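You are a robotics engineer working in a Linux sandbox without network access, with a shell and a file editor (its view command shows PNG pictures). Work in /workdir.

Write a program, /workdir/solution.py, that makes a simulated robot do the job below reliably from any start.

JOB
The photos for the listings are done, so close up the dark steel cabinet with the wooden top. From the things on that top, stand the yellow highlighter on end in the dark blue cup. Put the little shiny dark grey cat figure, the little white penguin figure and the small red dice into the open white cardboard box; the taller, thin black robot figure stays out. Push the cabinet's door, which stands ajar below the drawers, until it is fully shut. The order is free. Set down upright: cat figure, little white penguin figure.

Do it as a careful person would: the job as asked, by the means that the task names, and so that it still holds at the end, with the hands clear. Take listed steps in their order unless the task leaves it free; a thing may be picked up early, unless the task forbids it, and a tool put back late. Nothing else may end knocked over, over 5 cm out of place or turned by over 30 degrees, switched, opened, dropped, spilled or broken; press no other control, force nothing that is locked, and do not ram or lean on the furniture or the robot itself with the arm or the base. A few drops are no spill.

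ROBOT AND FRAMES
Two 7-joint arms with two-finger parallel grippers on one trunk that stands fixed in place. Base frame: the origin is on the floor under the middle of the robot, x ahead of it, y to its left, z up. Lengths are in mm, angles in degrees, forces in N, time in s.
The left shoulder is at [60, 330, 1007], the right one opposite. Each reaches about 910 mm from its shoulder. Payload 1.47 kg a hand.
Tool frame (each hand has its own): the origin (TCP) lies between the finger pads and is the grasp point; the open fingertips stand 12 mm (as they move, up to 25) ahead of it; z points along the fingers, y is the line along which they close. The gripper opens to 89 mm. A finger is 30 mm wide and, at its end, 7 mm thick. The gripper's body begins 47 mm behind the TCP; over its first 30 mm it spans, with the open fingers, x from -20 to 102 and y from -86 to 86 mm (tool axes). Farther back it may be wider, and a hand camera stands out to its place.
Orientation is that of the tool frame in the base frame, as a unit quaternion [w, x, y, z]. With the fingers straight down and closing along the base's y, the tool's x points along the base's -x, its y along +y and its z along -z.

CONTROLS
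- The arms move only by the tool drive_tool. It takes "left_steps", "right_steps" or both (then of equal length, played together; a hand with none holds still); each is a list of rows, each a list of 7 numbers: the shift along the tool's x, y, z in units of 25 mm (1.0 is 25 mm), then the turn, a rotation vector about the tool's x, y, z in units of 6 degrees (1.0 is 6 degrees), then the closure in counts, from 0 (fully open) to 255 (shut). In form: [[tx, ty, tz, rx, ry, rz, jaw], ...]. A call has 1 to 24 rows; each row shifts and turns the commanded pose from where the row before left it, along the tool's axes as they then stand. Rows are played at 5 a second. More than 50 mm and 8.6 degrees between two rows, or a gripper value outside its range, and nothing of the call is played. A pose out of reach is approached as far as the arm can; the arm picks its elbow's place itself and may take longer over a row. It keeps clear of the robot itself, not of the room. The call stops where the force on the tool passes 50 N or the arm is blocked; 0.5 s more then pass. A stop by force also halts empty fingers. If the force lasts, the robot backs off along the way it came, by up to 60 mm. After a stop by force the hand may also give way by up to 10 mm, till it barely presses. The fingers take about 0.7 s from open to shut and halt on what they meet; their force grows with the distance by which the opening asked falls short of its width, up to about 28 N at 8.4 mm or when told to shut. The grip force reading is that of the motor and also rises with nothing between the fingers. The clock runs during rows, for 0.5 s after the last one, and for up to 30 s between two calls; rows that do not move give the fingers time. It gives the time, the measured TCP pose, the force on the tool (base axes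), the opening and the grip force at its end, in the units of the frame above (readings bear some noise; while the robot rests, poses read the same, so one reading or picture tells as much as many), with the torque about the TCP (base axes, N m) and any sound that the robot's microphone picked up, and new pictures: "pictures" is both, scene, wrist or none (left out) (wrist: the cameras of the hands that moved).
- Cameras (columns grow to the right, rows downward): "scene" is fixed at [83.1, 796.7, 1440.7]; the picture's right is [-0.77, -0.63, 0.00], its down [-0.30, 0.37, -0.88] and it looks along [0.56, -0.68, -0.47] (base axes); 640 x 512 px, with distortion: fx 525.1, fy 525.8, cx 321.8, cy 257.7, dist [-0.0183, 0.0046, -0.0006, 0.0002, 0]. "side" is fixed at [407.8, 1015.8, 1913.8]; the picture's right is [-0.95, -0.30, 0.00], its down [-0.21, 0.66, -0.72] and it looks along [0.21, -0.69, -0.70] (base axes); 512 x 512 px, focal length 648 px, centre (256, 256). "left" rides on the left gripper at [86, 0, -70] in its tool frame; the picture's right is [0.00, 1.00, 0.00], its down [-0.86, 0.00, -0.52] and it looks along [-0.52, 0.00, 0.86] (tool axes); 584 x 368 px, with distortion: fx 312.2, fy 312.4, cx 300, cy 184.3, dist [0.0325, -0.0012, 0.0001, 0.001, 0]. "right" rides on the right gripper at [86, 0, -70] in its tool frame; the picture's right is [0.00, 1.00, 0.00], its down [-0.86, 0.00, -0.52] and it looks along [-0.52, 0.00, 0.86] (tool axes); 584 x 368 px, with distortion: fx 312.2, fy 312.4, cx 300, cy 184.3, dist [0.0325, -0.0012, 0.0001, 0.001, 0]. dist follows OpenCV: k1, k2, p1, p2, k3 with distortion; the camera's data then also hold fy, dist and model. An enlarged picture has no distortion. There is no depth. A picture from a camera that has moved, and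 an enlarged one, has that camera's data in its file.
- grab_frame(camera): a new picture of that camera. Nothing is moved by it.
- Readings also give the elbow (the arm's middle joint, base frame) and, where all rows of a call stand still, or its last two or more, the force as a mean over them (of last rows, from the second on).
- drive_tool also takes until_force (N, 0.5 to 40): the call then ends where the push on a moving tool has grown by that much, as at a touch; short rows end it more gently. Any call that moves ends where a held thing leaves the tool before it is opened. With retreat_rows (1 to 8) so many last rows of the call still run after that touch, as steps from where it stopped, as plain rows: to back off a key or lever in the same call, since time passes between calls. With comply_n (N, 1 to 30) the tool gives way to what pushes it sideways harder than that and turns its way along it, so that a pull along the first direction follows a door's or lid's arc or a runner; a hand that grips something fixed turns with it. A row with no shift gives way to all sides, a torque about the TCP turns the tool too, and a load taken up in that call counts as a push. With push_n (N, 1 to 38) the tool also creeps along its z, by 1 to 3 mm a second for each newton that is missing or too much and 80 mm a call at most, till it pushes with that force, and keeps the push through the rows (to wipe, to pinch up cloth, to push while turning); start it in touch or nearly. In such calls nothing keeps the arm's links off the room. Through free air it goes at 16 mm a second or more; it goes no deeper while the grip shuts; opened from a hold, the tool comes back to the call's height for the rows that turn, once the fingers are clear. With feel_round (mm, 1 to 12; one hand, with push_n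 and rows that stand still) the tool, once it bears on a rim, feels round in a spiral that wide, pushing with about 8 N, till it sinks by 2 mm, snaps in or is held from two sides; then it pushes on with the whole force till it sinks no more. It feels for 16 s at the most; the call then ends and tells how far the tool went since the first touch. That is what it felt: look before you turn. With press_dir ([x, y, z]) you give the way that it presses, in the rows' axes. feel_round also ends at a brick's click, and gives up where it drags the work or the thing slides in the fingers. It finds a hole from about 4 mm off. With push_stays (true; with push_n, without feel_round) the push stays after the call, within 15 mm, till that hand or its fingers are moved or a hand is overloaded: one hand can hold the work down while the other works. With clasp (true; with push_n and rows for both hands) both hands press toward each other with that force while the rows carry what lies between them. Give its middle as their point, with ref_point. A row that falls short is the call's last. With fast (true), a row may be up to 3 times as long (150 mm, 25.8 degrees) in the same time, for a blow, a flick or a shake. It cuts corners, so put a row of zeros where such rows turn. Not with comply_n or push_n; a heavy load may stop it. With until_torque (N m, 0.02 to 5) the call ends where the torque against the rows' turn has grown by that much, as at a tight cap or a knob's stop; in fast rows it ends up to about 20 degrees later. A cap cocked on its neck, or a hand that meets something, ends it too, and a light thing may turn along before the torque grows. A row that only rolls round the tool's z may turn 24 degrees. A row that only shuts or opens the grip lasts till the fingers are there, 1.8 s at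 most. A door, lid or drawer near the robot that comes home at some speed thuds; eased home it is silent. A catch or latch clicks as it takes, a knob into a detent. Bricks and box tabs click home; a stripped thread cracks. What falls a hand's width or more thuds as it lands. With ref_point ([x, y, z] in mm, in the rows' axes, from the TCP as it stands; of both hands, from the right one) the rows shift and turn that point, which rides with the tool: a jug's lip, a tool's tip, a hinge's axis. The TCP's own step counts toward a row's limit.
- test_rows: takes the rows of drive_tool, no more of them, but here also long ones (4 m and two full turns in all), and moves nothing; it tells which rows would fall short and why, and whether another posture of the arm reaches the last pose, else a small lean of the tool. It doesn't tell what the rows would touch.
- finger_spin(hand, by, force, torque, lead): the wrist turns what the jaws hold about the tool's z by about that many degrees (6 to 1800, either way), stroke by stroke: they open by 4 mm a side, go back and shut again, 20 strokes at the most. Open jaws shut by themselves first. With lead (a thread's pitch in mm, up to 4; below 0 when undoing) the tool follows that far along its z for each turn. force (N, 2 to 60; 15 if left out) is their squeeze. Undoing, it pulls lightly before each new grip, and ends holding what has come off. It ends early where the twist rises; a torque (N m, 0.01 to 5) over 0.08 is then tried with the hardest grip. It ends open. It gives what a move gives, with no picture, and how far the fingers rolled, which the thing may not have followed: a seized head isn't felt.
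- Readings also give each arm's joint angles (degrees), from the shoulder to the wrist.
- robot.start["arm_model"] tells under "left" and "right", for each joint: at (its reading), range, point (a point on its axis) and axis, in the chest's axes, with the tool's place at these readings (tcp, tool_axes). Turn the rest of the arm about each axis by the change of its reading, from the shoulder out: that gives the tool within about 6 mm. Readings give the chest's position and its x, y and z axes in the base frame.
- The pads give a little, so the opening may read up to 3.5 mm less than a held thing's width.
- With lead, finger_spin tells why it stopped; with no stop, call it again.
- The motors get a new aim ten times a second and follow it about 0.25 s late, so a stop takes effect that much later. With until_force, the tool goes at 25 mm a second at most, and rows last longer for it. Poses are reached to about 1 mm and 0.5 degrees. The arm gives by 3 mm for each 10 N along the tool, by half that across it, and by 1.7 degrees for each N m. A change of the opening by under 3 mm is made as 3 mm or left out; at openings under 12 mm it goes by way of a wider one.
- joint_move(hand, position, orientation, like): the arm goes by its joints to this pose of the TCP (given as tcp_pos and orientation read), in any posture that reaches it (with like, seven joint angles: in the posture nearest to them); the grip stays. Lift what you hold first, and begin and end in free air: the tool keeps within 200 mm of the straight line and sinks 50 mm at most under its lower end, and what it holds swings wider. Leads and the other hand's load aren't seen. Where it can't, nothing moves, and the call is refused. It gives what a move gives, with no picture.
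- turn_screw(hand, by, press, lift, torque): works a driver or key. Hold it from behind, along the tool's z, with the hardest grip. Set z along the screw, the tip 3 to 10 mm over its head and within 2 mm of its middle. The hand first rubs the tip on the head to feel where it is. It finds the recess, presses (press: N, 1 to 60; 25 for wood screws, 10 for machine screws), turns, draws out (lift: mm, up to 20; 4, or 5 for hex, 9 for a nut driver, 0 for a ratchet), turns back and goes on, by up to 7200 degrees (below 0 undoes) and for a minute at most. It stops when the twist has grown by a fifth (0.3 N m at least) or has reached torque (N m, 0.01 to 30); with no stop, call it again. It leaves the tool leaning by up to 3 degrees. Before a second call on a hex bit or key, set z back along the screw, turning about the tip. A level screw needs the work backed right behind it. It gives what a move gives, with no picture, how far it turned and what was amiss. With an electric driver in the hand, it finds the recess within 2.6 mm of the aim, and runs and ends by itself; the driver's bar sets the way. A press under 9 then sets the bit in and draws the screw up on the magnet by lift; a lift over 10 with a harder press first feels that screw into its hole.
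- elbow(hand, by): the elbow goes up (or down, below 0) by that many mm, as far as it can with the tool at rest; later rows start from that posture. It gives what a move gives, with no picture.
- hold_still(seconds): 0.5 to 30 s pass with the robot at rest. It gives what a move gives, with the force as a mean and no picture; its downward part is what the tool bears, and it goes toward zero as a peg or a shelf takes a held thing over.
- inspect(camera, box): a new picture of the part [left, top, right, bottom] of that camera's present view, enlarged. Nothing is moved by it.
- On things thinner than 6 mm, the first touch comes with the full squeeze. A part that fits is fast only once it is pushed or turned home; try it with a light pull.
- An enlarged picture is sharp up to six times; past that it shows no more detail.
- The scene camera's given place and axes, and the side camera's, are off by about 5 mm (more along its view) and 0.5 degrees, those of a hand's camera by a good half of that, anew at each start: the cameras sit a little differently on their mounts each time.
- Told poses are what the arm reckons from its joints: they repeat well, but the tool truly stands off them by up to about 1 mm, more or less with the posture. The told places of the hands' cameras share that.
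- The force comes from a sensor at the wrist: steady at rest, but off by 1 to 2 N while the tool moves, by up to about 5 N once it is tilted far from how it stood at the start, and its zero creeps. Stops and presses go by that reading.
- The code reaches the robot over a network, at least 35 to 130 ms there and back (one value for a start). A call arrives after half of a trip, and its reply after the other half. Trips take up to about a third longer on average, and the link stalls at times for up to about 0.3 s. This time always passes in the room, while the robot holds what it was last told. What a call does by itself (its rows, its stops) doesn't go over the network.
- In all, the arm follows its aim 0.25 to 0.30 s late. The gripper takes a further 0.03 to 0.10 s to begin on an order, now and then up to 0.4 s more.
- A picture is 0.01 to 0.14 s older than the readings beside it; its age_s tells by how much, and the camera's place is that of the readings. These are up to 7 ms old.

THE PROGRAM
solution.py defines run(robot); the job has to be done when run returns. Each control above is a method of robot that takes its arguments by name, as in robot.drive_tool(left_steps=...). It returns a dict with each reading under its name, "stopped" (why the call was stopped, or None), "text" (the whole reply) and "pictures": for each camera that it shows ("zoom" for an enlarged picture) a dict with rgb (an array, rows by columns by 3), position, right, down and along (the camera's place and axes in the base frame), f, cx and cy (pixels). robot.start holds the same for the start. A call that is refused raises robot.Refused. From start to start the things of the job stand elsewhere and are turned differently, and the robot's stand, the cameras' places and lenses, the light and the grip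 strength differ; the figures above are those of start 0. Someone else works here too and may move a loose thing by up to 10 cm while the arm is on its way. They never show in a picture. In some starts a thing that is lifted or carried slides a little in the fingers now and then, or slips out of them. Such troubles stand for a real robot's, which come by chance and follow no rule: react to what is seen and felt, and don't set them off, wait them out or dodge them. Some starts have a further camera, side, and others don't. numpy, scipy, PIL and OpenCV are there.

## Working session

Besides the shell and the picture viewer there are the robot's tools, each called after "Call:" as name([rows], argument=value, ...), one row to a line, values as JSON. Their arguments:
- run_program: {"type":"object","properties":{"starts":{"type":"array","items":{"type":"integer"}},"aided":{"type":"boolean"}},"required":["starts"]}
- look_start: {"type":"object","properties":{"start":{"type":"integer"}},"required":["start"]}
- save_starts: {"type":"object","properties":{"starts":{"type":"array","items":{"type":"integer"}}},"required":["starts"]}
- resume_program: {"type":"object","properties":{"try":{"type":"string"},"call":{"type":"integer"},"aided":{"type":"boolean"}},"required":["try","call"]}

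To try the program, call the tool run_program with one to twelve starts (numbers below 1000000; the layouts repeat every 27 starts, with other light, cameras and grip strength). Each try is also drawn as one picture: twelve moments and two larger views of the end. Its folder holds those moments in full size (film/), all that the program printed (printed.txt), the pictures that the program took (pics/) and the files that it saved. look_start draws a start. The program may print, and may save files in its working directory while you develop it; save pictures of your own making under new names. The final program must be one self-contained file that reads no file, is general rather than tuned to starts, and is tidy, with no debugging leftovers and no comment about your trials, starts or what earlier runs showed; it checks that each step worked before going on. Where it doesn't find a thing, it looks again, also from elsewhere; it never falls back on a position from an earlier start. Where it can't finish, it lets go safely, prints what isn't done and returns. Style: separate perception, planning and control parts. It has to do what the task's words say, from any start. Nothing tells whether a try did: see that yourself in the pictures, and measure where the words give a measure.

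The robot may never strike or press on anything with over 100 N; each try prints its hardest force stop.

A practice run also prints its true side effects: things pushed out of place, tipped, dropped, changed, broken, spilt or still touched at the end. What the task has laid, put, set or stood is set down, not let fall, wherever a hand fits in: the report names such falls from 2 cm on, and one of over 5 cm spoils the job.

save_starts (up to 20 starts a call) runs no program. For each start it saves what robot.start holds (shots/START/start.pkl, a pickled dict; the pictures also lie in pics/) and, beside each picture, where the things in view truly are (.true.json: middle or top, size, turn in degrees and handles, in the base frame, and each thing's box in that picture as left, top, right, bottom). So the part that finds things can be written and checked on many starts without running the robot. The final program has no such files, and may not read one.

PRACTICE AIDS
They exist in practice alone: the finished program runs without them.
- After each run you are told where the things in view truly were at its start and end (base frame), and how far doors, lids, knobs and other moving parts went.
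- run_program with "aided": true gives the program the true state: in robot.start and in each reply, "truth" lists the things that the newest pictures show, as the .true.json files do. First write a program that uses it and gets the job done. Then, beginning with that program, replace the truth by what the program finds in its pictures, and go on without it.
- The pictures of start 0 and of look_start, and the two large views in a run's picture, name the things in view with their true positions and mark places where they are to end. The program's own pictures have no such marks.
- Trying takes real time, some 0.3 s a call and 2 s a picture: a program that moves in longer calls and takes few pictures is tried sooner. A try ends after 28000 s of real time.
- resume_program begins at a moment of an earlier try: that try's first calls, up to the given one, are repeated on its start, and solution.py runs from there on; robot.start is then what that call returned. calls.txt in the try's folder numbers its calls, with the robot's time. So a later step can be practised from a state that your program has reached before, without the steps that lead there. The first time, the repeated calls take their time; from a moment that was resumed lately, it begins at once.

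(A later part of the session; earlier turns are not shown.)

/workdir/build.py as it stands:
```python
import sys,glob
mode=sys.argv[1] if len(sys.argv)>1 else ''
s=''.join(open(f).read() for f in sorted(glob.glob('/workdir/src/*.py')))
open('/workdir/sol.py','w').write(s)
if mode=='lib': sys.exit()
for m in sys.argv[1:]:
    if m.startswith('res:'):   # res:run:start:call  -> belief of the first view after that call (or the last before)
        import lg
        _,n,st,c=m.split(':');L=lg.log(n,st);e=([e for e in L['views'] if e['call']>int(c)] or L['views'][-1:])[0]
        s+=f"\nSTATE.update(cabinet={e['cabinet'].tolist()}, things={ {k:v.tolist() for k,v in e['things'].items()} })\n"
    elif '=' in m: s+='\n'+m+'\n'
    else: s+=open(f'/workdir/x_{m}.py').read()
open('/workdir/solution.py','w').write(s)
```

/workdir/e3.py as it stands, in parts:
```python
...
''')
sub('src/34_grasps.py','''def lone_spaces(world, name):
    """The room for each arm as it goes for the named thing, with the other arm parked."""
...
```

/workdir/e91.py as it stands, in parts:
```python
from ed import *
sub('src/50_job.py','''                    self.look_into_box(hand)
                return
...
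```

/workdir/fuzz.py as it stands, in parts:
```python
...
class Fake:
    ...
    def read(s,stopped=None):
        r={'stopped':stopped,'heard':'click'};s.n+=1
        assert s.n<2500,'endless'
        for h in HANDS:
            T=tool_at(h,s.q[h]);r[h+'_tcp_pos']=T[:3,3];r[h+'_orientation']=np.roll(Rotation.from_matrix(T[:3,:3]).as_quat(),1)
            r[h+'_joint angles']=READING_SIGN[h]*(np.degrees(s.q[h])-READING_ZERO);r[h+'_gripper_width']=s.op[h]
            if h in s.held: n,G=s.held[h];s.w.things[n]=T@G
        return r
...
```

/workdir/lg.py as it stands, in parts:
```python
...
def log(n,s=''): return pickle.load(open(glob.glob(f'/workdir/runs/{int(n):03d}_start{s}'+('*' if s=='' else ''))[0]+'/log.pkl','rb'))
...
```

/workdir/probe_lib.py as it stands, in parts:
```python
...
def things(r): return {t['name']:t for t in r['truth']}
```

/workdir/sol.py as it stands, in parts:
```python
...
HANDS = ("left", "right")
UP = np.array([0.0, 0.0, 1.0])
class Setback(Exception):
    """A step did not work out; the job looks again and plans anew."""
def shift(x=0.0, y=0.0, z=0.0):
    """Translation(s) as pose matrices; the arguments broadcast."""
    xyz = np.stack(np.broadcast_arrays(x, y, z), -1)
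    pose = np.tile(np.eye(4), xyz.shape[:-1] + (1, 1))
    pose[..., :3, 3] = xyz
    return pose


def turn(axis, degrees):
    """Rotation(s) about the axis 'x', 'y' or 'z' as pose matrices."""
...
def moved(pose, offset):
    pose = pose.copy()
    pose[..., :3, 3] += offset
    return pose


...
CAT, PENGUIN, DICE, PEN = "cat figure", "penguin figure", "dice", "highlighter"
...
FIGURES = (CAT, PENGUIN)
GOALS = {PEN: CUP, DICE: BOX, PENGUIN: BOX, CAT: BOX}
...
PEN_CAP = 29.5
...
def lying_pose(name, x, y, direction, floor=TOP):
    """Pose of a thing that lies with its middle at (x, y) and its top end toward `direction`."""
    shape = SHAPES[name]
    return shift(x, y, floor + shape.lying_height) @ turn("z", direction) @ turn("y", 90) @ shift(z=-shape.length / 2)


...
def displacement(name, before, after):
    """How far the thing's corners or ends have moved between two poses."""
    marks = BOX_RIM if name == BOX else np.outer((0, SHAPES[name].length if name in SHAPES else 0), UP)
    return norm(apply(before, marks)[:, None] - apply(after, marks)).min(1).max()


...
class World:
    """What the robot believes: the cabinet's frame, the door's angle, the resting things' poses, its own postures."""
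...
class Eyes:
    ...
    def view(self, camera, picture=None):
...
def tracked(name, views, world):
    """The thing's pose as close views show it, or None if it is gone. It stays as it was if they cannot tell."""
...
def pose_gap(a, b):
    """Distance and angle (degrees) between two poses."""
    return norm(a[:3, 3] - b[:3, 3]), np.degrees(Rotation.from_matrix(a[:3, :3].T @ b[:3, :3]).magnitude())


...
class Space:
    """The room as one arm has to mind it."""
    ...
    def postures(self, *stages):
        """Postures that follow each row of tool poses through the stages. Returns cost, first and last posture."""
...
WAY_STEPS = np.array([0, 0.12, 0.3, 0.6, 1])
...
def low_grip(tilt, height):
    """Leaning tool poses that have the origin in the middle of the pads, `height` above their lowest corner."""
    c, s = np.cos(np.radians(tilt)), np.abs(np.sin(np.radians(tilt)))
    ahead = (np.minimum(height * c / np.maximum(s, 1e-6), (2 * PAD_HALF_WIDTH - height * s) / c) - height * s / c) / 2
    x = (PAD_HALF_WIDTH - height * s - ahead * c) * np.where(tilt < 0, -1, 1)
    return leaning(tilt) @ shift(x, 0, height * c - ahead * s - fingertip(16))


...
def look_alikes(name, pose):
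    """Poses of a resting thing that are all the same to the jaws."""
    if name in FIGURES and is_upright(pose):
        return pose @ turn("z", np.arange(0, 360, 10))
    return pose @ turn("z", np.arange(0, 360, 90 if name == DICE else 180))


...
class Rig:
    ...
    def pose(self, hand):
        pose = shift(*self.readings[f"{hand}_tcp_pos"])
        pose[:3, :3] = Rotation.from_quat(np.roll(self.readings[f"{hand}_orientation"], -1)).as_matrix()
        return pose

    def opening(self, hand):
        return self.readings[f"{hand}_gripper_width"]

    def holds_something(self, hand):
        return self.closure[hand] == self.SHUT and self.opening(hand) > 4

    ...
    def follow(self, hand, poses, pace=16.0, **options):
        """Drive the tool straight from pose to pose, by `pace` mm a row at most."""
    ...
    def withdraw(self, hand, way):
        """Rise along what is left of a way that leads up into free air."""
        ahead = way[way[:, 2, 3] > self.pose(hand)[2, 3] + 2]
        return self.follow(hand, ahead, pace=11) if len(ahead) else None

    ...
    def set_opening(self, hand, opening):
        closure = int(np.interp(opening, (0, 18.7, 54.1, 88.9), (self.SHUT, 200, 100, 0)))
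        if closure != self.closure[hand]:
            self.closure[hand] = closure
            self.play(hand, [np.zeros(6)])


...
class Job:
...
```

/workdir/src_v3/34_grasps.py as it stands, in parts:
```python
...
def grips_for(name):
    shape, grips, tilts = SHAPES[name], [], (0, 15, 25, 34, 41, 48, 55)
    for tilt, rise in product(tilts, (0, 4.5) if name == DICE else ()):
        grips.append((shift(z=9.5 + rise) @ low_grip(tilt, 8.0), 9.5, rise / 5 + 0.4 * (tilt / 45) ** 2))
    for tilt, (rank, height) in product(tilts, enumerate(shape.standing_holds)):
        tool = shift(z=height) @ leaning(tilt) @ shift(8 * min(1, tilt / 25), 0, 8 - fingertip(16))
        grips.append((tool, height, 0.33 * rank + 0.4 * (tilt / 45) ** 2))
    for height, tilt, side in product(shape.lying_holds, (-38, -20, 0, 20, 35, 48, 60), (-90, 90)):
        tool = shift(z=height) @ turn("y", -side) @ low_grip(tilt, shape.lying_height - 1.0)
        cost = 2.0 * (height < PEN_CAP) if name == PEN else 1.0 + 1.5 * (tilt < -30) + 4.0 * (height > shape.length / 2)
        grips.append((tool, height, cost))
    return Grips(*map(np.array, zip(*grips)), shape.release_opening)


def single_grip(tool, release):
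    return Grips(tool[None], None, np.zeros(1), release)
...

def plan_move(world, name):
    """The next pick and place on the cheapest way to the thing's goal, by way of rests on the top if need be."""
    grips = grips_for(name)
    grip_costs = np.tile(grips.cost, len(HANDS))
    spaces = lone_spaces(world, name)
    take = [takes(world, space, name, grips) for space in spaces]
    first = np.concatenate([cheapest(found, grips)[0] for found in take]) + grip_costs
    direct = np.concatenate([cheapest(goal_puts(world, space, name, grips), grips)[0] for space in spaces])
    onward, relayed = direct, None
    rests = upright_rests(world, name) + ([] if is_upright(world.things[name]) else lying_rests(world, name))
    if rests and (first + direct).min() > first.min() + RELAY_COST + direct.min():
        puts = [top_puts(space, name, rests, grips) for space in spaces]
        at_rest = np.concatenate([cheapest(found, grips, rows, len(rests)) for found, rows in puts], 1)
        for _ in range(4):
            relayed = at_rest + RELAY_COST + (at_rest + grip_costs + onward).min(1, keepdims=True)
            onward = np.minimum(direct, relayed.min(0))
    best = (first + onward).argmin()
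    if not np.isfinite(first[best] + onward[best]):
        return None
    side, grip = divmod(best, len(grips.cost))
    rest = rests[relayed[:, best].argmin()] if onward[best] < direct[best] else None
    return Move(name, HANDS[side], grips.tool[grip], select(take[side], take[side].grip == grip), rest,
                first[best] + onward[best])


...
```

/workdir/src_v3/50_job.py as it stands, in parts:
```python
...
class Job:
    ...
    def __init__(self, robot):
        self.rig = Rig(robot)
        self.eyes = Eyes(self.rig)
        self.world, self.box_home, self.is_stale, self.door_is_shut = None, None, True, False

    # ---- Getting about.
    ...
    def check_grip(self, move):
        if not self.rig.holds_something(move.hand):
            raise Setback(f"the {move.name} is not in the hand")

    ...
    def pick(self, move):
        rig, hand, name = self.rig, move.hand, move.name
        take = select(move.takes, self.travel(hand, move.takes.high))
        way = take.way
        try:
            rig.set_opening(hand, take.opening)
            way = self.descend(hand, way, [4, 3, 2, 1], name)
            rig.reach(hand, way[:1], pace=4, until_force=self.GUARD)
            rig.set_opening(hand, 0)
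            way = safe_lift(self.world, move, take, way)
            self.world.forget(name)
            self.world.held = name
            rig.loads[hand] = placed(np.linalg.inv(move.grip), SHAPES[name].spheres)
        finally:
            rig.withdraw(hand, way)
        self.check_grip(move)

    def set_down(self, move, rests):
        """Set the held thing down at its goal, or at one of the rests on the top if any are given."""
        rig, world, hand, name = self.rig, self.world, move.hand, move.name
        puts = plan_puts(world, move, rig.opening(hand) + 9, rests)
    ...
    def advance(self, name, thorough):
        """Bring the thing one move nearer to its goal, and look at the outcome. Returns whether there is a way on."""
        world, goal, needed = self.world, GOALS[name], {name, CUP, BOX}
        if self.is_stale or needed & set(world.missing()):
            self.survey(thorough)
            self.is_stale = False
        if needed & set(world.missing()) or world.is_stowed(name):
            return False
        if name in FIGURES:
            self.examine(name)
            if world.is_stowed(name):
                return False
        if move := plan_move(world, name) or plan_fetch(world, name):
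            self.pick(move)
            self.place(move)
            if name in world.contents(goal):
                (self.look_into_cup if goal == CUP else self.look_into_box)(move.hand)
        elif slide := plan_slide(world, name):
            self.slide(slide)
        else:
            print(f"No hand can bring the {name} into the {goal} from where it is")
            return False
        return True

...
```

```bash
cd /workdir && sed -n 120,148p src/10_models.py; sed -n 170,260p src/10_models.py; cat src/28_eyes.py | sed -n 1,80p; cat lg.py
```

```text
WIRING += [cuboid((425, -65, 1015), (TOP_BACK, 25, 1105)), cuboid((430, -35, TOP), (450, -10, 1015))]

# ---- Things. Their frames have z along their axis and the origin at their foot.
CAT, PENGUIN, DICE, PEN = "cat figure", "penguin figure", "dice", "highlighter"
CUP, BOX, ROBOT_FIGURE = "cup", "box", "robot figure"
FIGURES = (CAT, PENGUIN)
GOALS = {PEN: CUP, DICE: BOX, PENGUIN: BOX, CAT: BOX}
BOX_HALF, BOX_HEIGHT, BOX_WALL, BOX_FLOOR = (85.0, 60.0), 60.0, 2.5, 3.0
CUP_FOOT_RADIUS, CUP_RIM_RADIUS, CUP_HEIGHT, CUP_WALL, CUP_FLOOR = 35.0, 40.0, 110.0, 3.5, 4.0
PEN_CAP = 29.5

# Length along the axis, height of the axis when lying, jaw opening to take it and to let it go, heights on
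# the axis where it is pinched when standing and when lying, and spheres that stand in for it as an obstacle.
Shape = namedtuple("Shape", "length lying_height take_opening release_opening standing_holds lying_holds spheres")
SHAPES = {
    CAT: Shape(50, 9.0, 46, 24, (36, 41), (37.5, 16),
               np.array([(0, 0, 10, 12.0), (0, 0, 24, 9), (0, 0, 40, 11)])),
    PENGUIN: Shape(39, 8.5, 46, 28, (14, 34), (34, 14),
                   np.array([(0, 0, 11, 12.5), (0, 0, 20, 10), (0, 0, 31, 9)])),
    DICE: Shape(19, 9.5, 46, 28, (), (), np.array([(0, 0, 9.5, 14.0)])),
    PEN: Shape(99, 7.5, 42, 26, (), (78, 62, 46, 14),
               np.r_[beads((0, 0, 9), (0, 0, 24), 12, 8), beads((0, 0, 34), (0, 0, 92), 7.5, 8)]),
    ROBOT_FIGURE: Shape(75, 8.0, 0, 0, (), (), beads((0, 0, 12), (0, 0, 62), 19, 17)),
}


# How things look: convex parts by the tint that they show. The first tint is the most telling one.
BOX_RIM = cuboid((-BOX_HALF[0], -BOX_HALF[1], BOX_HEIGHT), (*BOX_HALF, BOX_HEIGHT))
BOX_CORNERS = np.c_[[(1, 1), (1, -1), (-1, -1), (-1, 1)] * np.subtract(BOX_HALF, BOX_WALL), np.full(4, BOX_FLOOR)]

def is_upright(pose):
    return pose[2, 2] > 0.9


def lying_pose(name, x, y, direction, floor=TOP):
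    """Pose of a thing that lies with its middle at (x, y) and its top end toward `direction`."""
    shape = SHAPES[name]
    return shift(x, y, floor + shape.lying_height) @ turn("z", direction) @ turn("y", 90) @ shift(z=-shape.length / 2)


def middle(name, pose):
    return apply(pose, (0, 0, SHAPES[name].length / 2)) if name in SHAPES else pose[:3, 3]


def displacement(name, before, after):
    """How far the thing's corners or ends have moved between two poses."""
    marks = BOX_RIM if name == BOX else np.outer((0, SHAPES[name].length if name in SHAPES else 0), UP)
    return norm(apply(before, marks)[:, None] - apply(after, marks)).min(1).max()


# ---- Robot: stand, joint chain (modified DH: twist sign, length, offset) and link shapes.
STAND = (((-135, -465, 690), (175, 465, 740)), ((-100, -100, 0), (100, 100, 690)), ((-140, -35, 740), (-70, 35, 1900)))
SHOULDER = {"left": np.array([60.0, 330.0, 1007.0]), "right": np.array([60.0, -330.0, 1007.0])}
CHAIN = ((0, 0, 0), (-1, 0, 0), (1, 0, 293), (1, 52.5, 0), (1, 77.5, 342.5), (1, 0, 0), (-1, 76, 97))
FLANGE_TO_TCP, MOST_WRIST_DISTANCE = 149.8, 643.0
JOINT_LOW = np.radians([-168, -60, -168, 25, -168, -70, -168])
JOINT_HIGH = np.radians([168, 108, 168, 145, 168, 160, 168])
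READING_SIGN = {"left": np.array([-1, 1, -1, -1, -1, 1, -1]), "right": np.array([1, 1, 1, -1, 1, 1, 1])}
READING_ZERO = np.array([0, 0, 0, 180.0, 0, 0, 0])
LINKS = (  # link, capsule ends and radius for the right arm; the left arm is its mirror image
    (0, (0, 0, -200), (0, 0, 0), 50), (0, (0, 0, 0), (0, 80, 0), 50),
    (1, (0, 0, 80), (0, -60, 80), 50), (1, (0, -60, 80), (0, -150, 0), 50),
    (2, (0, 0, -140), (20, 0, -10), 50), (2, (52.5, 0, 0), (52.5, -78, 0), 47),
    (3, (0, 0, 78), (77.5, -80, 74), 47), (3, (77.5, -80, 74), (77.5, -90, 0), 48),
    (4, (0, 0, -230), (0, 0, -150), 43), (4, (0, 0, -150), (0, 52, -60), 39), (4, (0, 52, -60), (0, 52, 0), 41),
    (5, (0, 0, -30), (0, 0, 30), 42), (5, (0, 0, 0), (76, 0, 0), 42),
)
PARKED = {"left": np.radians([75, -55, 0, 45, 0, 100, 0.0]), "right": np.radians([-70, -55, 0, 45, 0, 100, 0.0])}
PAD_HALF_WIDTH, PAD_LENGTH, PAD_THICKNESS, FULL_OPENING = 16.0, 40.0, 7.0, 89.0
CAMERA_PLACE, CAMERA_TILT = np.array([86.0, 0.0, -70.0]), 31.2


def other_hand(hand):
    return HANDS[1 - HANDS.index(hand)]


def link_spheres(hand):
    """The link that carries each sphere of the arm, and the spheres in their links' frames."""
    rows = [(link, beads(a, b, radius, 40)) for link, a, b, radius in LINKS]
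    owner = np.concatenate([np.full(len(s), link) for link, s in rows])
    spheres = np.concatenate([s for _, s in rows])
    if hand == "left":
        spheres[np.arange(len(owner)), np.where(owner % 2, 2, 1)] *= -1
    return owner, spheres


ARMS = {hand: link_spheres(hand) for hand in HANDS}


def fingertip(opening):
    """How far the fingertips stand ahead of the TCP."""
    return 25.3 - 55 + np.sqrt(55 ** 2 - (opening / 2 - 9) ** 2)


def finger_looks(opening):
    """Convex parts that make up the fingers' outline: pads and backs."""
    tip, half = fingertip(opening), opening / 2 + 1.6 * (opening > 1)
    finger = [cuboid((-13.9, half - 0.5, tip - 30), (13.9, half + 5.95, tip - 0.5)),
              cuboid((-5, half + 2, tip - 30), (5, half + 13.35, tip - 9))]
    return finger + [part * (1, -1, 1) for part in finger]


def both_fingers(spheres):
    return np.r_[spheres, spheres * (1, -1, 1, 1)]


def pad_spheres(opening):
    tip, y = fingertip(opening), opening / 2 + PAD_THICKNESS / 2
    rows = [beads((x, y, tip - 3.5), (x, y, tip - PAD_LENGTH + 3.5), 3.5, 6) for x in np.linspace(-12.5, 12.5, 5)]
    return both_fingers(np.concatenate(rows))


def closing_spheres(opening):
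    """Spheres that fill the room which the pads sweep as they shut."""
    tip, y = fingertip(opening), opening / 2 - 5
    return np.concatenate([beads((x, -y, tip - z), (x, y, tip - z), 5, 8) for x, z in product((-10, 10), (5, 20))])


def housing_spheres(opening):
    """Close-fitting spheres for all of the gripper but its pads."""
# ---- Keeping the world up to date.

FINGER_REACH, FINGER_DISTANCE = 20, 116.0  # pixels that the fingers may be off, and their distance from the camera
CAMERA_ADVANCES = np.arange(-8, 9.0)       # how far a hand's camera may sit ahead of its told place


def finger_votes(view, tool, opening):
    """How well the fingers' outline fits the picture, for each advance of the camera and each shift in pixels."""
    edges, reach, votes = view.edges(), FINGER_REACH, []
    for advance in CAMERA_ADVANCES:
        mask = view.cover(moved(tool, -advance * view.axes[2]), finger_looks(opening))
        top, left, right = rows.min() - 8, columns.min() - 8, columns.max() + 8
        around = edges[top - reach:top + 60 + reach, left - reach:right + reach]
        votes.append(cv2.matchTemplate(around, tracer(mask[top:top + 60, left:right]), cv2.TM_CCORR))
    return np.array(votes)


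def camera_offset(votes, focus):
    """How far the camera sits off its told place, in its own axes. Small offsets are the more likely."""
    advance, row, column = grid(CAMERA_ADVANCES, *2 * [np.arange(FINGER_REACH, -FINGER_REACH - 1, -1)])
    offsets = np.c_[np.c_[column, row] / focus * (FINGER_DISTANCE - advance[:, None]), advance]
    return offsets[np.argmax(votes.ravel() * np.exp(-norm(offsets / (13, 13, 26)) ** 2))]


class Eyes:
    """Takes the pictures. From the empty fingers in them, it learns how each hand's camera really sits."""

    def __init__(self, rig):
        self.rig, self.votes = rig, {}

    def view(self, camera, picture=None):
        rig, view = self.rig, View(picture or self.rig.picture(camera))
        if camera in HANDS and rig.opening(camera) < 70 and not rig.holds_something(camera):
            self.votes[camera] = self.votes.get(camera, 0) + finger_votes(view, rig.pose(camera), rig.opening(camera))
        if camera in self.votes:
            view.position += camera_offset(self.votes[camera], view.focus) @ view.axes
        view.hide(rig.body())
        return view

    def fixed_views(self):
        return [self.view(camera) for camera in self.rig.cameras if camera not in HANDS]


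def world_from(views, postures):
    """The world with its cabinet and door but no things yet, or None if the cabinet does not show."""
    fit = find_cabinet(views)
    if fit is None or fit.match < 0.3:
        return None
    world = World(fit.pose, postures)
    world.door_angle = find_door_angle(views, fit.pose) or 0.0
    return world


def things_on_top(views, world):
    """All things found anew, and those that the views say nothing against.

    The cup and the box keep their contents unless they have moved.
    """
    seen, inside = world.with_things({}), {container: world.contents(container) for container in (CUP, BOX)}
    loose = [name for name in LOOKS if name not in inside[CUP] + inside[BOX]]
    find_things(loose, views, seen)
    for name in set(loose) & set(world.things) - set(seen.things):
        pose = tracked(name, views, seen.with_things({**seen.things, name: world.things[name]}))
        if pose is not None:
            seen.things[name] = pose
    for container, contents in inside.items():
        before, after = world.things.get(container), seen.things.get(container)
        if contents and after is not None and displacement(container, before, after) < 10:
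            seen.things.update({name: world.things[name] for name in (container, *contents)})
    return seen.things


LEAST_MATCH = {BOX: 0.3, CUP: 0.15, PEN: -0.55, DICE: -0.7}  # sheen and shade may leave little of a thing's tint


def tracked(name, views, world):
    """The thing's pose as close views show it, or None if it is gone. It stays as it was if they cannot tell."""
    believed = world.things[name]
    search = search_for(name, views, world, name in world.contents(BOX), traced=not is_upright(believed))
import pickle,glob,numpy as np,dev
from sol import *
np.set_printoptions(precision=1,suppress=True,linewidth=170)
TN = {'little cat figure': CAT, 'little penguin figure': PENGUIN, 'dice': DICE, 'highlighter': PEN, 'pen cup': CUP, 'brush cup': CUP, 'open white box': BOX, 'open box': BOX}
def log(n,s=''): return pickle.load(open(glob.glob(f'/workdir/runs/{int(n):03d}_start{s}'+('*' if s=='' else ''))[0]+'/log.pkl','rb'))
def tool(r,h):
    T=shift(*r[h+'_tcp_pos']);T[:3,:3]=Rotation.from_quat(np.roll(r[h+'_orientation'],-1)).as_matrix();return T
def tr(r): return {TN[t['name']]:t for t in r.get('truth') or () if t['name'] in TN}
def cen(t): return np.array(t.get('centre',t.get('top')),float)
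def mk(e):
    v=View(e['picture']);v.position=e['position'].copy();v.hide(e['body']);return v
def wd(e):
    w=World(e['cabinet'],{});w.things=dict(e['things']);return w
def post(r,h): return READING_ZERO+READING_SIGN[h]*np.array(r[h+'_joint angles'])
def trace(L,a,b,name,h='left'):
    for i in range(a,b):
        e=L['log'][i];r=e['reply'];T=tool(r,h);t=tr(r).get(name)
        print(i+1,e['control'][:5],len(e['args'].get(h+'_steps',[])),f"t{r['clock']:.1f} z{T[2,3]-TOP:.0f} w{r[h+'_gripper_width']} g{r[h+'_grip_force']}",np.array(r[h+'_wrist_force']),
              t and f"{apply(np.linalg.inv(T),cen(t))} z{cen(t)[2]-TOP:.0f} tilt{t.get('tilt')} yaw{t['yaw']:.0f}",(r.get('stopped') or '')[:50])
def crop(v,c,rad,size=250,img=None):
    u=v.project(np.array([c],float))[0];w=v.focus[0]*rad/norm(c-v.position)
    M=np.array([[size/2/w,0,size/2-u[0]*size/2/w],[0,size/2/w,size/2-u[1]*size/2/w]])
    return cv2.warpAffine(np.clip(v.rgb if img is None else img,0,255).astype(np.uint8),M,(size,size),flags=cv2.INTER_CUBIC)
def grey(ev): return np.dstack([(ev+1)*127]*3)
def ortho(v,c,zaxis,xaxis,S=7,W=44,H=50):
    a,b=np.meshgrid((np.arange(W*S)-W*S/2)/S,(H*S/2-np.arange(H*S))/S)
    P=c+a[...,None]*xaxis+b[...,None]*zaxis
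    px=v.project(P.reshape(-1,3)).reshape(H*S,W*S,2).astype(np.float32)
    im=cv2.remap(v.rgb,px,None,cv2.INTER_CUBIC);im=(255*(np.clip(im,0,255)/np.percentile(im,99.5)).clip(0,1)**0.7).astype(np.uint8)
    for k in range(-30,31,5):
        cv2.line(im,(0,int(H*S/2-k*S)),(12 if k%10==0 else 6,int(H*S/2-k*S)),(255,0,0));cv2.line(im,(int(W*S/2+k*S),0),(int(W*S/2+k*S),12 if k%10==0 else 6),(255,0,0))
    return im
```

```bash
cd /workdir && python3 - <<'E'
import lg,numpy as np
L=lg.log(28,2345); e=L['views'][-1]
s=open('sol.py').read()
s+=f"\nCAB=np.array({e['cabinet'].tolist()})\nTHINGS={ {k:v.tolist() for k,v in e['things'].items() if k in ('cup','box','robot figure')} }\n"
s+='''

def run(robot):
    real = robot
    class R:
        Refused = real.Refused
        start = {**real.start, 'pictures': {'scene': None, 'left': None, 'right': None}}
        def __getattr__(self, k): return getattr(real, k)
    job = Job(R()); rig = job.rig; h = 'left'; N = PENGUIN
    np.set_printoptions(precision=1, suppress=True, linewidth=170)
    w = job.world = World(CAB, rig.postures); w.things = {k: np.array(v) for k, v in THINGS.items()}
    w.things[N] = lying_pose(N, 473, 590, 26)
    rig.closure[h] = int(np.interp(rig.opening(h), (0, 18.7, 54.1, 88.9), (255, 200, 100, 0)))
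    rig.follow(h, [moved(rig.pose(h), 70 * UP)])
    def grip(height, tilt, clear):
        return shift(z=height) @ turn("y", -90) @ low_grip(tilt, 8.5 - clear)
    def way_for(pose, g):
        tools = [p @ g for p in look_alikes(N, pose)]
        tool = min(tools, key=lambda t: t[2, 2])
        return np.array([moved(tool, f * 74 * UP) for f in WAY_STEPS])
    def go(way):
        space = Space(w, h, without=(N,))
        extra, low, high = space.postures(way[None, 0], way[None, -2], way[None, -1])
        if not np.isfinite(extra[0]): raise Setback('no posture')
        if pose_gap(rig.pose(h), way[-1])[1] < 40 and np.abs(rig.postures[h] - high[0]).max() < 0.8: rig.follow(h, [way[-1]])
        else: job.go(h, high)
    def see(g):
        for k in range(2):
            way = way_for(w.things[N], g)
            go(way) if k == 0 else None
            rig.set_opening(h, 46); rig.follow(h, [way[3]])
            p = tracked(N, [job.eyes.view(h)], w)
            if p is None: raise Setback('lost')
            d = displacement(N, w.things[N], p); w.things[N] = p
            if d < 3: break
        return way_for(w.things[N], g)
    def relay():
        g = grip(14, 0, 1); way = see(g)
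        rig.follow(h, [way[0]], pace=6); rig.set_opening(h, 0); rig.follow(h, [way[3]])
        w.things[N] = HOME; way = way_for(HOME, g)
        rig.follow(h, [way[3], way[0]], pace=8); rig.set_opening(h, 46); rig.follow(h, [way[4]])
    HOME = lying_pose(N, 440, 570, 120)
    relay()
    for tilt, height, clear in TRIALS:
        try:
            if displacement(N, w.things[N], HOME) > 25: relay()
            way = see(grip(height, tilt, clear))
            rig.follow(h, [way[0]], pace=5); z0 = rig.pose(h)[2, 3]
            rig.set_opening(h, 0); w1 = rig.opening(h); rise = rig.pose(h)[2, 3] - z0
            rig.follow(h, [way[2]], pace=11); w2 = rig.opening(h)
            print(f'{tilt} {height} {clear}: z{way[0][:3, 2] @ w.things[N][:3, 2]:.1f} w{w1} rise {rise:.1f} -> {w2}')
            if w2 > 4: rig.follow(h, [moved(way[0], 1 * UP)], pace=5)
            rig.set_opening(h, 46); rig.follow(h, [way[4]])
        except Setback as e: print(tilt, height, clear, e); break
TRIALS = [(t, hh, c) for t in (20, 35, 48) for c in (1, -0.5) for hh in (32, 34, 36, 38)]
'''
open('solution.py','w').write(s)
E
python3 - <<'E'
import sys; sys.path.insert(0,'/workdir')
from sol import *
p=lying_pose(PENGUIN,0,0,0)
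for side in (-90,90):
  for a in look_alikes(PENGUIN,p):
    t=a@shift(z=34)@turn("y",-side)@low_grip(20,7.5); print(side,np.round(t[:3,2],2),np.round(t[:3,0],2))
E
```

```text
-90 [-0.34 -0.    0.94] [-0.94  0.   -0.34]
-90 [-0.34  0.   -0.94] [-0.94  0.    0.34]
90 [ 0.34 -0.   -0.94] [0.94 0.   0.34]
90 [0.34 0.   0.94] [ 0.94 -0.   -0.34]
```

```bash
cd /workdir && python3 - <<'E'
s=open('solution.py').read()
s=s.replace('''def grip(height, tilt, clear):
        return shift(z=height) @ turn("y", -90) @''','''def grip(height, tilt, clear, side=-90):
        return shift(z=height) @ turn("y", -side) @''')
s=s.replace("def relay():\n        g = grip(14, 0, 1);","def relay(side=-90):\n        g = grip(14, 0, 1, side);")
s=s.replace("HOME = lying_pose(N, 440, 570, 120)\n    relay()","HOME = lying_pose(N, 470, 570, 180)\n    relay(90)")
open('solution.py','w').write(s)
E
```

```text
(no output)
```

Call:
resume_program(try="027_start2345", call=438, aided=false)

```text
start 2345: the program ran to its end; ended at 647 s after 21 calls; force stops 0; side effects: mini penguin tipped; picture: runs/033_start2345/film.png
truly, at the start (base frame, mm): highlighter middle [463.0, 502.0, 937.0], turned 39.0 degrees; pen cup top [173.0, 663.0, 934.0], turned -120.0 degrees; little cat figure middle [450.0, 562.0, 955.0], turned -36.0 degrees; open white box top [318.0, 755.0, 933.0], turned -92.0 degrees; little penguin figure middle [384.0, 452.0, 950.0], turned -106.0 degrees; dice middle [353.0, 536.0, 939.0], turned 171.0 degrees; second cabinet door middle [392.0, 222.0, 382.0], turned to 25.0 degrees (shut 0.0, open 110.0); brush cup middle [173.0, 663.0, 985.0], turned -120.0 degrees; turntable button middle [654.0, 138.0, 988.0], slid to -0.0 (shut 0.0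, open 2.0)
truly, at the end (base frame, mm): highlighter middle [157.0, 657.0, 982.0], turned 34.0 degrees; pen cup top [173.0, 663.0, 934.0], turned -120.0 degrees; little cat figure middle [324.0, 705.0, 958.0], turned 13.0 degrees; open white box top [318.0, 755.0, 933.0], turned -92.0 degrees; little penguin figure middle [502.0, 529.0, 938.0], turned 95.0 degrees; dice middle [337.0, 755.0, 942.0], turned 164.0 degrees; second cabinet door middle [392.0, 222.0, 382.0], turned to 25.0 degrees (shut 0.0, open 110.0); light tent cord middle [623.0, 693.0, 946.0]; open box middle [318.0, 755.0, 960.0], turned -92.0 degrees; second cabinet shallow drawer middle [606.0, 402.0, 812.0], slid to 0.0 (shut 0.0, open 320.0); brush cup middle [173.0, 663.0, 985.0], turned -120.0 degrees; light tent plug middle [614.0, 826.0, 1060.0], turned -45.0 degrees; second cabinet tool drawer middle [605.0, 401.0, 729.0], slid to 0.0 (shut 0.0, open 320.0); second cabinet lowest drawer middle [605.0, 401.0, 644.0], slid to 0.0 (shut 0.0, open 320.0); little robot figure middle [247.0, 955.0, 968.0], turned -135.0 degrees
truly, parts that move: second cabinet door turns from 0 (shut) to 110 (open) degrees: 25 at the start, 25 to 25 on the way, 25 at the end; turntable button slides from 0 (shut) to 2 (open) mm: -0 at the start, -0 to -0 on the way, -0 at the end; second cabinet shallow drawer slides from 0 (shut) to 320 (open) mm: 0 at the start, 0 to 0 on the way, 0 at the end; second cabinet tool drawer slides from 0 (shut) to 320 (open) mm: 0 at the start, 0 to 0 on the way, 0 at the end; second cabinet lowest drawer slides from 0 (shut) to 320 (open) mm: 0 at the start, 0 to 0 on the way, 0 at the end; third cabinet shallow drawer slides from 0 (shut) to 320 (open) mm: 0 at the start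, 0 to 0 on the way, 0 at the end
20 32 1 lost
```

```bash
cd /workdir && python3 - <<'E'
s=open('solution.py').read()
s=s.replace("rig.follow(h, [way[3], way[0]], pace=8); rig.set_opening(h, 46)","print('relay', rig.opening(h)); go(way); rig.follow(h, [way[3], way[0]], pace=8); print(pose_gap(rig.pose(h), way[0]), rig.opening(h)); rig.set_opening(h, 46)")
s=s.replace("rig.set_opening(h, 0); rig.follow(h, [way[3]])\n        w.things[N] = HOME; way = way_for(HOME, g)","rig.set_opening(h, 0); rig.follow(h, [way[4]])\n        w.things[N] = HOME; way = way_for(HOME, g)")
s=s.replace("else: job.go(h, high)","else:\n            p = w.things.pop(N); job.go(h, high); w.things[N] = p")
open('solution.py','w').write(s)
E
```

```text
(no output)
```

Call:
resume_program(try="027_start2345", call=438, aided=false)

```text
start 2345: the program ran to its end; ended at 867 s after 192 calls; force stops 0; side effects: mini penguin tipped; picture: runs/034_start2345/film.png
truly, at the start (base frame, mm): highlighter middle [463.0, 502.0, 937.0], turned 39.0 degrees; pen cup top [173.0, 663.0, 934.0], turned -120.0 degrees; little cat figure middle [450.0, 562.0, 955.0], turned -36.0 degrees; open white box top [318.0, 755.0, 933.0], turned -92.0 degrees; little penguin figure middle [384.0, 452.0, 950.0], turned -106.0 degrees; dice middle [353.0, 536.0, 939.0], turned 171.0 degrees; second cabinet door middle [392.0, 222.0, 382.0], turned to 25.0 degrees (shut 0.0, open 110.0); brush cup middle [173.0, 663.0, 985.0], turned -120.0 degrees; turntable button middle [654.0, 138.0, 988.0], slid to -0.0 (shut 0.0, open 2.0)
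truly, at the end (base frame, mm): highlighter middle [157.0, 657.0, 982.0], turned 34.0 degrees; pen cup top [173.0, 663.0, 934.0], turned -120.0 degrees; little cat figure middle [324.0, 705.0, 958.0], turned 13.0 degrees; open white box top [318.0, 755.0, 933.0], turned -92.0 degrees; little penguin figure middle [495.0, 572.0, 938.0], turned -97.0 degrees; dice middle [337.0, 755.0, 942.0], turned 164.0 degrees; second cabinet door middle [392.0, 222.0, 382.0], turned to 25.0 degrees (shut 0.0, open 110.0); light tent cord middle [623.0, 693.0, 946.0]; open box middle [318.0, 755.0, 960.0], turned -92.0 degrees; brush cup middle [173.0, 663.0, 985.0], turned -120.0 degrees; light tent plug middle [614.0, 826.0, 1060.0], turned -45.0 degrees; second cabinet shallow drawer middle [606.0, 402.0, 812.0], slid to 0.0 (shut 0.0, open 320.0); second cabinet tool drawer middle [605.0, 401.0, 729.0], slid to 0.0 (shut 0.0, open 320.0); second cabinet lowest drawer middle [605.0, 401.0, 644.0], slid to 0.0 (shut 0.0, open 320.0); little robot figure middle [247.0, 955.0, 968.0], turned -135.0 degrees; third cabinet shallow drawer middle [155.0, 853.0, 813.0], slid to 0.0 (shut 0.0, open 320.0)
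truly, parts that move: second cabinet door turns from 0 (shut) to 110 (open) degrees: 25 at the start, 25 to 25 on the way, 25 at the end; turntable button slides from 0 (shut) to 2 (open) mm: -0 at the start, -0 to -0 on the way, -0 at the end; second cabinet shallow drawer slides from 0 (shut) to 320 (open) mm: 0 at the start, 0 to 0 on the way, 0 at the end; second cabinet tool drawer slides from 0 (shut) to 320 (open) mm: 0 at the start, 0 to 0 on the way, 0 at the end; second cabinet lowest drawer slides from 0 (shut) to 320 (open) mm: 0 at the start, 0 to 0 on the way, 0 at the end; third cabinet shallow drawer slides from 0 (shut) to 320 (open) mm: 0 at the start, 0 to 0 on the way, 0 at the end
relay 24.4
(np.float64(0.7205375207586739), np.float64(0.6170884657200141)) 24.4
20 32 1: z-0.3 w14.9 rise 2.8 -> 0.0
20 34 1: z-0.3 w11.6 rise 4.4 -> 0.0
20 36 1: z-0.3 w0.0 rise 5.1 -> 0.0
20 38 1: z-0.3 w0.0 rise 4.9 -> 0.0
20 32 -0.5: z-0.3 w11.2 rise 4.6 -> 0.0
relay 24.1
(np.float64(0.3606697357571861), np.float64(0.11459152082900123)) 24.1
20 34 -0.5: z-0.3 w15.2 rise 2.5 -> 15.2
20 36 -0.5: z-0.3 w11.9 rise 4.4 -> 0.0
20 38 -0.5: z-0.3 w15.2 rise 0.8 -> 15.2
35 32 1: z-0.6 w15.5 rise 0.2 -> 15.5
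35 34 1: z-0.6 w15.5 rise 0.0 -> 15.5
35 36 1: z-0.6 w15.5 rise 0.3 -> 15.5
35 38 1: z-0.6 w0.0 rise 1.1 -> 0.0
35 32 -0.5: z-0.6 w15.2 rise 1.0 -> 15.2
35 34 -0.5: z-0.6 w15.5 rise 0.8 -> 15.5
relay 23.8
(np.float64(1.910281647293608), np.float64(0.3969552168878997)) 23.8
35 36 -0.5: z-0.6 w15.5 rise 0.3 -> 15.5
35 38 -0.5 lost
```

```bash
cd /workdir && cat ed.py && python3 - <<'E'
import re
p='src/34_grasps.py'; s=open(p).read()
old='''    for height, tilt, side in product(shape.lying_holds, (-38, -20, 0, 20, 35, 48, 60), (-90, 90)):
        tool = shift(z=height) @ turn("y", -side) @ low_grip(tilt, shape.lying_height - 1.0)
        cost = 2.0 * (height < PEN_CAP) if name == PEN else 1.0 + 1.5 * (tilt < -30) + 4.0 * (height > shape.length / 2)
        grips.append((tool, height, cost))
'''
new='''    for height, tilt, side in product(shape.lying_holds, (-38, -20, 0, 20, 35, 48, 60), (-90, 90)):
        by_the_head = name in FIGURES and height > shape.length / 2
        if by_the_head and 0 < -np.sign(side) * tilt < 30:
            continue  # the pads' slanting edges would ride up on the figure's body
        tool = shift(z=height) @ turn("y", -side) @ low_grip(tilt, shape.lying_height - 1.0)
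        cost = 2.0 * (height < PEN_CAP) if name == PEN else 1.0 + 1.5 * (tilt < -30) + 4.0 * by_the_head
        grips.append((tool, height, cost))
'''
assert old in s; s=s.replace(old,new)
old='''def plan_move(world, name):
    """The next pick and place on the cheapest way to the thing's goal, by way of rests on the top if need be."""
    grips = grips_for(name)
    grip_costs = np.tile(grips.cost, len(HANDS))
'''
new='''def plan_move(world, name, missed=()):
    """The next pick and place on the cheapest way to the thing's goal, by way of rests on the top if need be.

    It shuns the grips that have missed the thing more than once.
    """
    grips = grips_for(name)
    misses = np.array([sum(np.allclose(tool, other) for other in missed) for tool in grips.tool])
    grip_costs = np.tile(grips.cost + 5 * np.maximum(misses - 1, 0), len(HANDS))
'''
assert old in s; s=s.replace(old,new)
open(p,'w').write(s)
p='src/50_job.py'; s=open(p).read()
old='''        self.world, self.box_home, self.is_stale, self.door_is_shut = None, None, True, False
'''
new=old+'''        self.missed = {name: [] for name in GOALS}  # the grips that came up empty
'''
assert old in s; s=s.replace(old,new)
old='''            rig.withdraw(hand, way)
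        self.check_grip(move)

    def set_down'''
new='''            rig.withdraw(hand, way)
        if not rig.holds_something(hand):
            self.missed[name].append(move.grip)
        self.check_grip(move)

    def set_down'''
assert old in s; s=s.replace(old,new)
old="plan_move(world, name) or plan_fetch"
assert old in s; s=s.replace(old,"plan_move(world, name, self.missed[name]) or plan_fetch")
open(p,'w').write(s)
E
grep -n "todo" src/*.py; grep -n "plan_move" src/*.py; cat src/32_paths.py | sed -n 1,99p
```

```text
def sub(f,a,b,n=1):
    f='/workdir/'+f;s=open(f).read();assert s.count(a)>=1,(f,a);open(f,'w').write(s.replace(a,b) if n==0 else s.replace(a,b,n))
def cut(f,a,b,new):
    """replace from the start of a up to (not including) b"""
    f='/workdir/'+f;s=open(f).read();i=s.index(a);j=s.index(b,i+1) if b else len(s);open(f,'w').write(s[:i]+new+s[j:])
src/30_planning.py:49:    todo, reached = np.arange(len(q)), np.zeros(len(q), bool)
src/30_planning.py:51:        frames = link_frames(hand, q[todo])
src/30_planning.py:53:        twist = Rotation.from_matrix(targets[todo, :3, :3] @ poses[:, :3, :3].transpose(0, 2, 1)).as_rotvec()
src/30_planning.py:54:        error = np.c_[(targets[todo, :3, 3] - poses[:, :3, 3]) / lever, twist]
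src/30_planning.py:55:        reached[todo] = norm(error) < 5e-4
src/30_planning.py:56:        keep = ~reached[todo]
src/30_planning.py:57:        todo, frames, poses, error = todo[keep], frames[keep], poses[keep], error[keep]
src/30_planning.py:58:        if not len(todo):
src/30_planning.py:64:        q[todo] += step / np.maximum(1, np.abs(step).max(1, keepdims=True) / 0.4)
src/30_planning.py:65:        q[todo, 3] = np.minimum(q[todo, 3], JOINT_HIGH[3] + 0.05)
src/30_planning.py:244:            todo = np.flatnonzero(cost > 0.3 + abs(swivel) / 100)
src/30_planning.py:245:            if not len(todo):
src/30_planning.py:247:            start, ok = fresh_postures(self.hand, stages[0][todo], swivel)
src/30_planning.py:248:            todo, start = todo[ok], start[ok]
src/30_planning.py:249:            q, worst = start, np.zeros(len(todo))
src/30_planning.py:250:            for stage in stages if len(todo) else ():
src/30_planning.py:251:                q, ok = solve_postures(self.hand, stage[todo], q, 12)
src/30_planning.py:256:            better = worst < cost[todo]
src/30_planning.py:257:            cost[todo[better]], first[todo[better]], last[todo[better]] = worst[better], start[better], q[better]
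src/34_grasps.py:234:def plan_move(world, name, missed=()):
src/36_door.py:90:            if plan_fetch(after, name) or plan_move(after, name) or (may_nudge and plan_slide(after, name, False)):
src/50_job.py:266:        if move := plan_move(world, name, self.missed[name]) or plan_fetch(world, name):
# ---- Free paths in joint space.

JOINT_SWEEP = np.array([700, 700, 500, 500, 250, 280, 110.0])  # mm that a radian of each joint may move the hand


def between(a, b, step=12.0):
    return np.linspace(a, b, int(norm((b - a) * JOINT_SWEEP) / step) + 2)


def free_path(space, start, goal, opening, load=None):
    """Postures whose straight connections lead from start to goal with room to spare, or None.

    A load is kept low over the top, so that it would not fall far.
    """
    ends = np.array([start, goal])
    end_gaps = space.travel_gap(ends, opening, load)
    end_spots = apply(np.linalg.inv(space.cabinet), tool_poses(link_frames(space.hand, ends))[:, :3, 3])

    def is_free(q, room, headroom):
        from_ends = norm((q[:, None] - ends) * JOINT_SWEEP)
        needed = np.minimum(room, (np.minimum(end_gaps, room) - 1.5 + 0.04 * from_ends).min(1))
        free = space.travel_gap(q, opening, load) > needed
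        if load is not None:
            spots = apply(np.linalg.inv(space.cabinet), tool_poses(link_frames(space.hand, q))[:, :3, 3])
            free &= spots[:, 0] > min(end_spots[:, 0].min() - 8, 50)
            free &= spots[:, 2] < end_spots[:, 2].max() + headroom
        return free

    random = np.random.default_rng(0)
    for room, headroom in ((22, 60), (14, 120), (9, 300)):
        def leg_is_free(a, b):
            q = between(a, b)
            return is_free(q[::6], room, headroom).all() and is_free(q, room, headroom).all()

        if leg_is_free(start, goal):
            return [start, goal]
        stops = np.concatenate([raised_postures(space.hand, start, goal), tucked_postures(space.hand, start, goal),
                                scattered_postures(random, start, goal)])
        stops = stops[is_free(stops, room + 4, headroom)]
        path = shortest_route(np.r_[ends, stops], leg_is_free)
        if path is not None:
            return straightened(path, leg_is_free)
    return None


def raised_postures(hand, start, goal):
    """Stops above and around the straight way of the tool."""
    fractions, dx, dy, dz = grid(np.linspace(0, 1, 5), (-60, 0, 60), (-60, 0, 60), (0, 45, 110))
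    targets = moved(blend(tool_at(hand, start), tool_at(hand, goal), fractions), np.c_[dx, dy, dz])
    q, ok = solve_postures(hand, targets, start + fractions[:, None] * (goal - start))
    return q[ok]


def tucked_postures(hand, start, goal):
    """Stops with the arm partly or wholly folded up over its shoulder."""
    along, folded, swung = grid(np.linspace(0, 1, 9), np.linspace(0, 1, 6), np.radians([-20, 0, 20]))
    q = start + along[:, None] * (goal - start)
    q[:, 1:6] += folded[:, None] * (PARKED[hand] - q)[:, 1:6]
    q[:, 0] += swung
    return q[within_limits(q)]


def scattered_postures(random, start, goal, count=500):
    spread = random.uniform(0.05, 0.7, (count, 1)) * random.normal(size=(count, 7))
    q = start + random.uniform(0, 1, (count, 1)) * (goal - start) + spread
    return q[within_limits(q)]


def shortest_route(stops, leg_is_free, most_checks=250):
    """Shortest way from stop 0 to stop 1; legs are only checked once they lie on it."""
    length = norm((stops[:, None] - stops) * JOINT_SWEEP)
    cost, checked = length + length ** 2 / 150 + 20, set()
    while len(checked) < most_checks:
        _, before = dijkstra(np.where(np.isfinite(cost), cost, 0), indices=0, return_predecessors=True)
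        if before[1] < 0:
            return None
        route = [1]
        while route[0]:
            route.insert(0, before[route[0]])
        for leg in zip(route, route[1:]):
            if leg not in checked:
                checked.add(leg)
                if not leg_is_free(*stops[list(leg)]):
                    cost[leg] = cost[leg[::-1]] = np.inf
                    break
        else:
            return list(stops[route])
    return None


def straightened(path, leg_is_free):
    """The path without the stops that it does not need."""
    kept = [0]
    while kept[-1] < len(path) - 1:
        kept.append(next(i for i in range(len(path) - 1, 0, -1)
                         if i == kept[-1] + 1 or leg_is_free(path[kept[-1]], path[i])))
    return [path[i] for i in kept]
```

```bash
cd /workdir && sed -i 's/\btodo\b/left/g' src/30_planning.py && grep -n "\bleft\b" src/30_planning.py | head -30
```

```text
49:    left, reached = np.arange(len(q)), np.zeros(len(q), bool)
51:        frames = link_frames(hand, q[left])
53:        twist = Rotation.from_matrix(targets[left, :3, :3] @ poses[:, :3, :3].transpose(0, 2, 1)).as_rotvec()
54:        error = np.c_[(targets[left, :3, 3] - poses[:, :3, 3]) / lever, twist]
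55:        reached[left] = norm(error) < 5e-4
56:        keep = ~reached[left]
57:        left, frames, poses, error = left[keep], frames[keep], poses[keep], error[keep]
58:        if not len(left):
64:        q[left] += step / np.maximum(1, np.abs(step).max(1, keepdims=True) / 0.4)
65:        q[left, 3] = np.minimum(q[left, 3], JOINT_HIGH[3] + 0.05)
244:            left = np.flatnonzero(cost > 0.3 + abs(swivel) / 100)
245:            if not len(left):
247:            start, ok = fresh_postures(self.hand, stages[0][left], swivel)
248:            left, start = left[ok], start[ok]
249:            q, worst = start, np.zeros(len(left))
250:            for stage in stages if len(left) else ():
251:                q, ok = solve_postures(self.hand, stage[left], q, 12)
256:            better = worst < cost[left]
257:            cost[left[better]], first[left[better]], last[left[better]] = worst[better], start[better], q[better]
```

```bash
cd /workdir && cp src_v3/30_planning.py src/30_planning.py && sed -n 44,68p src/30_planning.py | grep -c rows; sed -n 232,260p src/30_planning.py | grep -c rows; sed -i 's/\btodo\b/rows/g' src/30_planning.py && python3 build.py dev res:28:2345:10 && awk 'length>120' sol.py | wc -l && tail -c 400 solution.py && sed -n 405,430p runs/027_start2345/calls.txt | tr '\n' ';'
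```

```text
0
0
0
   except Exception:
        print(_tb.format_exc()[-900:])
    _pk.dump(dict(start={k: v for k, v in robot.start.items() if k != 'pictures'}, log=LOG, views=VIEWS), open('log.pkl', 'wb'))

STATE.update(cabinet=[[0.7074967895226576, -0.7067165576206152, 0.0, 263.2179521429142], [0.7067165576206152, 0.7074967895226576, 0.0, 519.933256842007], [0.0, 0.0, 1.0, 0.0], [0.0, 0.0, 0.0, 1.0]], things={})
405 570.1 s joint_move;406 571.5 s joint_move;407 571.5 s grab_frame;408 572.9 s joint_move;409 574.3 s joint_move;410 574.4 s grab_frame;411 583.0 s joint_move;412 585.0 s joint_move;413 586.4 s joint_move;414 587.4 s joint_move;415 587.4 s grab_frame;416 589.0 s joint_move;417 591.0 s joint_move;418 592.3 s joint_move;419 593.6 s joint_move;420 594.8 s joint_move;421 596.1 s joint_move;422 597.4 s joint_move;423 598.6 s joint_move;424 598.7 s grab_frame;425 601.8 s joint_move;426 603.2 s joint_move;427 604.5 s joint_move;428 605.8 s joint_move;429 607.0 s drive_tool;430 607.8 s drive_tool;
```

Call:
resume_program(try="027_start2345", call=428, aided=true)

```text
start 2345: the program ran to its end; ended at 879 s after 184 calls; force stops 0; side effects: none; picture: runs/035_start2345/film.png
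truly, at the start (base frame, mm): highlighter middle [463.0, 502.0, 937.0], turned 39.0 degrees; pen cup top [173.0, 663.0, 934.0], turned -120.0 degrees; little cat figure middle [450.0, 562.0, 955.0], turned -36.0 degrees; open white box top [318.0, 755.0, 933.0], turned -92.0 degrees; little penguin figure middle [384.0, 452.0, 950.0], turned -106.0 degrees; dice middle [353.0, 536.0, 939.0], turned 171.0 degrees; second cabinet door middle [392.0, 222.0, 382.0], turned to 25.0 degrees (shut 0.0, open 110.0); brush cup middle [173.0, 663.0, 985.0], turned -120.0 degrees; turntable button middle [654.0, 138.0, 988.0], slid to -0.0 (shut 0.0, open 2.0)
truly, at the end (base frame, mm): highlighter middle [157.0, 657.0, 982.0], turned 34.0 degrees; pen cup top [173.0, 663.0, 934.0], turned -120.0 degrees; little cat figure middle [324.0, 705.0, 958.0], turned 13.0 degrees; open white box top [318.0, 755.0, 933.0], turned -92.0 degrees; little penguin figure middle [299.0, 784.0, 953.0], turned -142.0 degrees; dice middle [337.0, 755.0, 942.0], turned 164.0 degrees; second cabinet door middle [506.0, 299.0, 382.0], turned to -0.0 degrees (shut 0.0, open 110.0); brush cup middle [173.0, 663.0, 985.0], turned -120.0 degrees; open box middle [318.0, 755.0, 960.0], turned -92.0 degrees
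truly, parts that move: second cabinet door turns from 0 (shut) to 110 (open) degrees: 25 at the start, -0 to 25 on the way, -0 at the end; turntable button slides from 0 (shut) to 2 (open) mm: -0 at the start, -0 to -0 on the way, -0 at the end; third cabinet shallow drawer slides from 0 (shut) to 320 (open) mm: 0 at the start, 0 to 0 on the way, 0 at the end; second cabinet shallow drawer slides from 0 (shut) to 320 (open) mm: 0 at the start, 0 to 0 on the way, 0 at the end; turntable plate turns from 0 (shut) to 360 (open) degrees: -0 at the start, -0 to -0 on the way, -0 at the end; second cabinet tool drawer slides from 0 (shut) to 320 (open) mm: 0 at the start, 0 to 0 on the way, 0 at the end; second cabinet lowest drawer slides from 0 (shut) to 320 (open) mm: 0 at the start, 0 to 0 on the way, 0 at the end; third cabinet tool drawer slides from 0 (shut) to 320 (open) mm: 0 at the start, 0 to 0 on the way, 0 at the end
All done.
```

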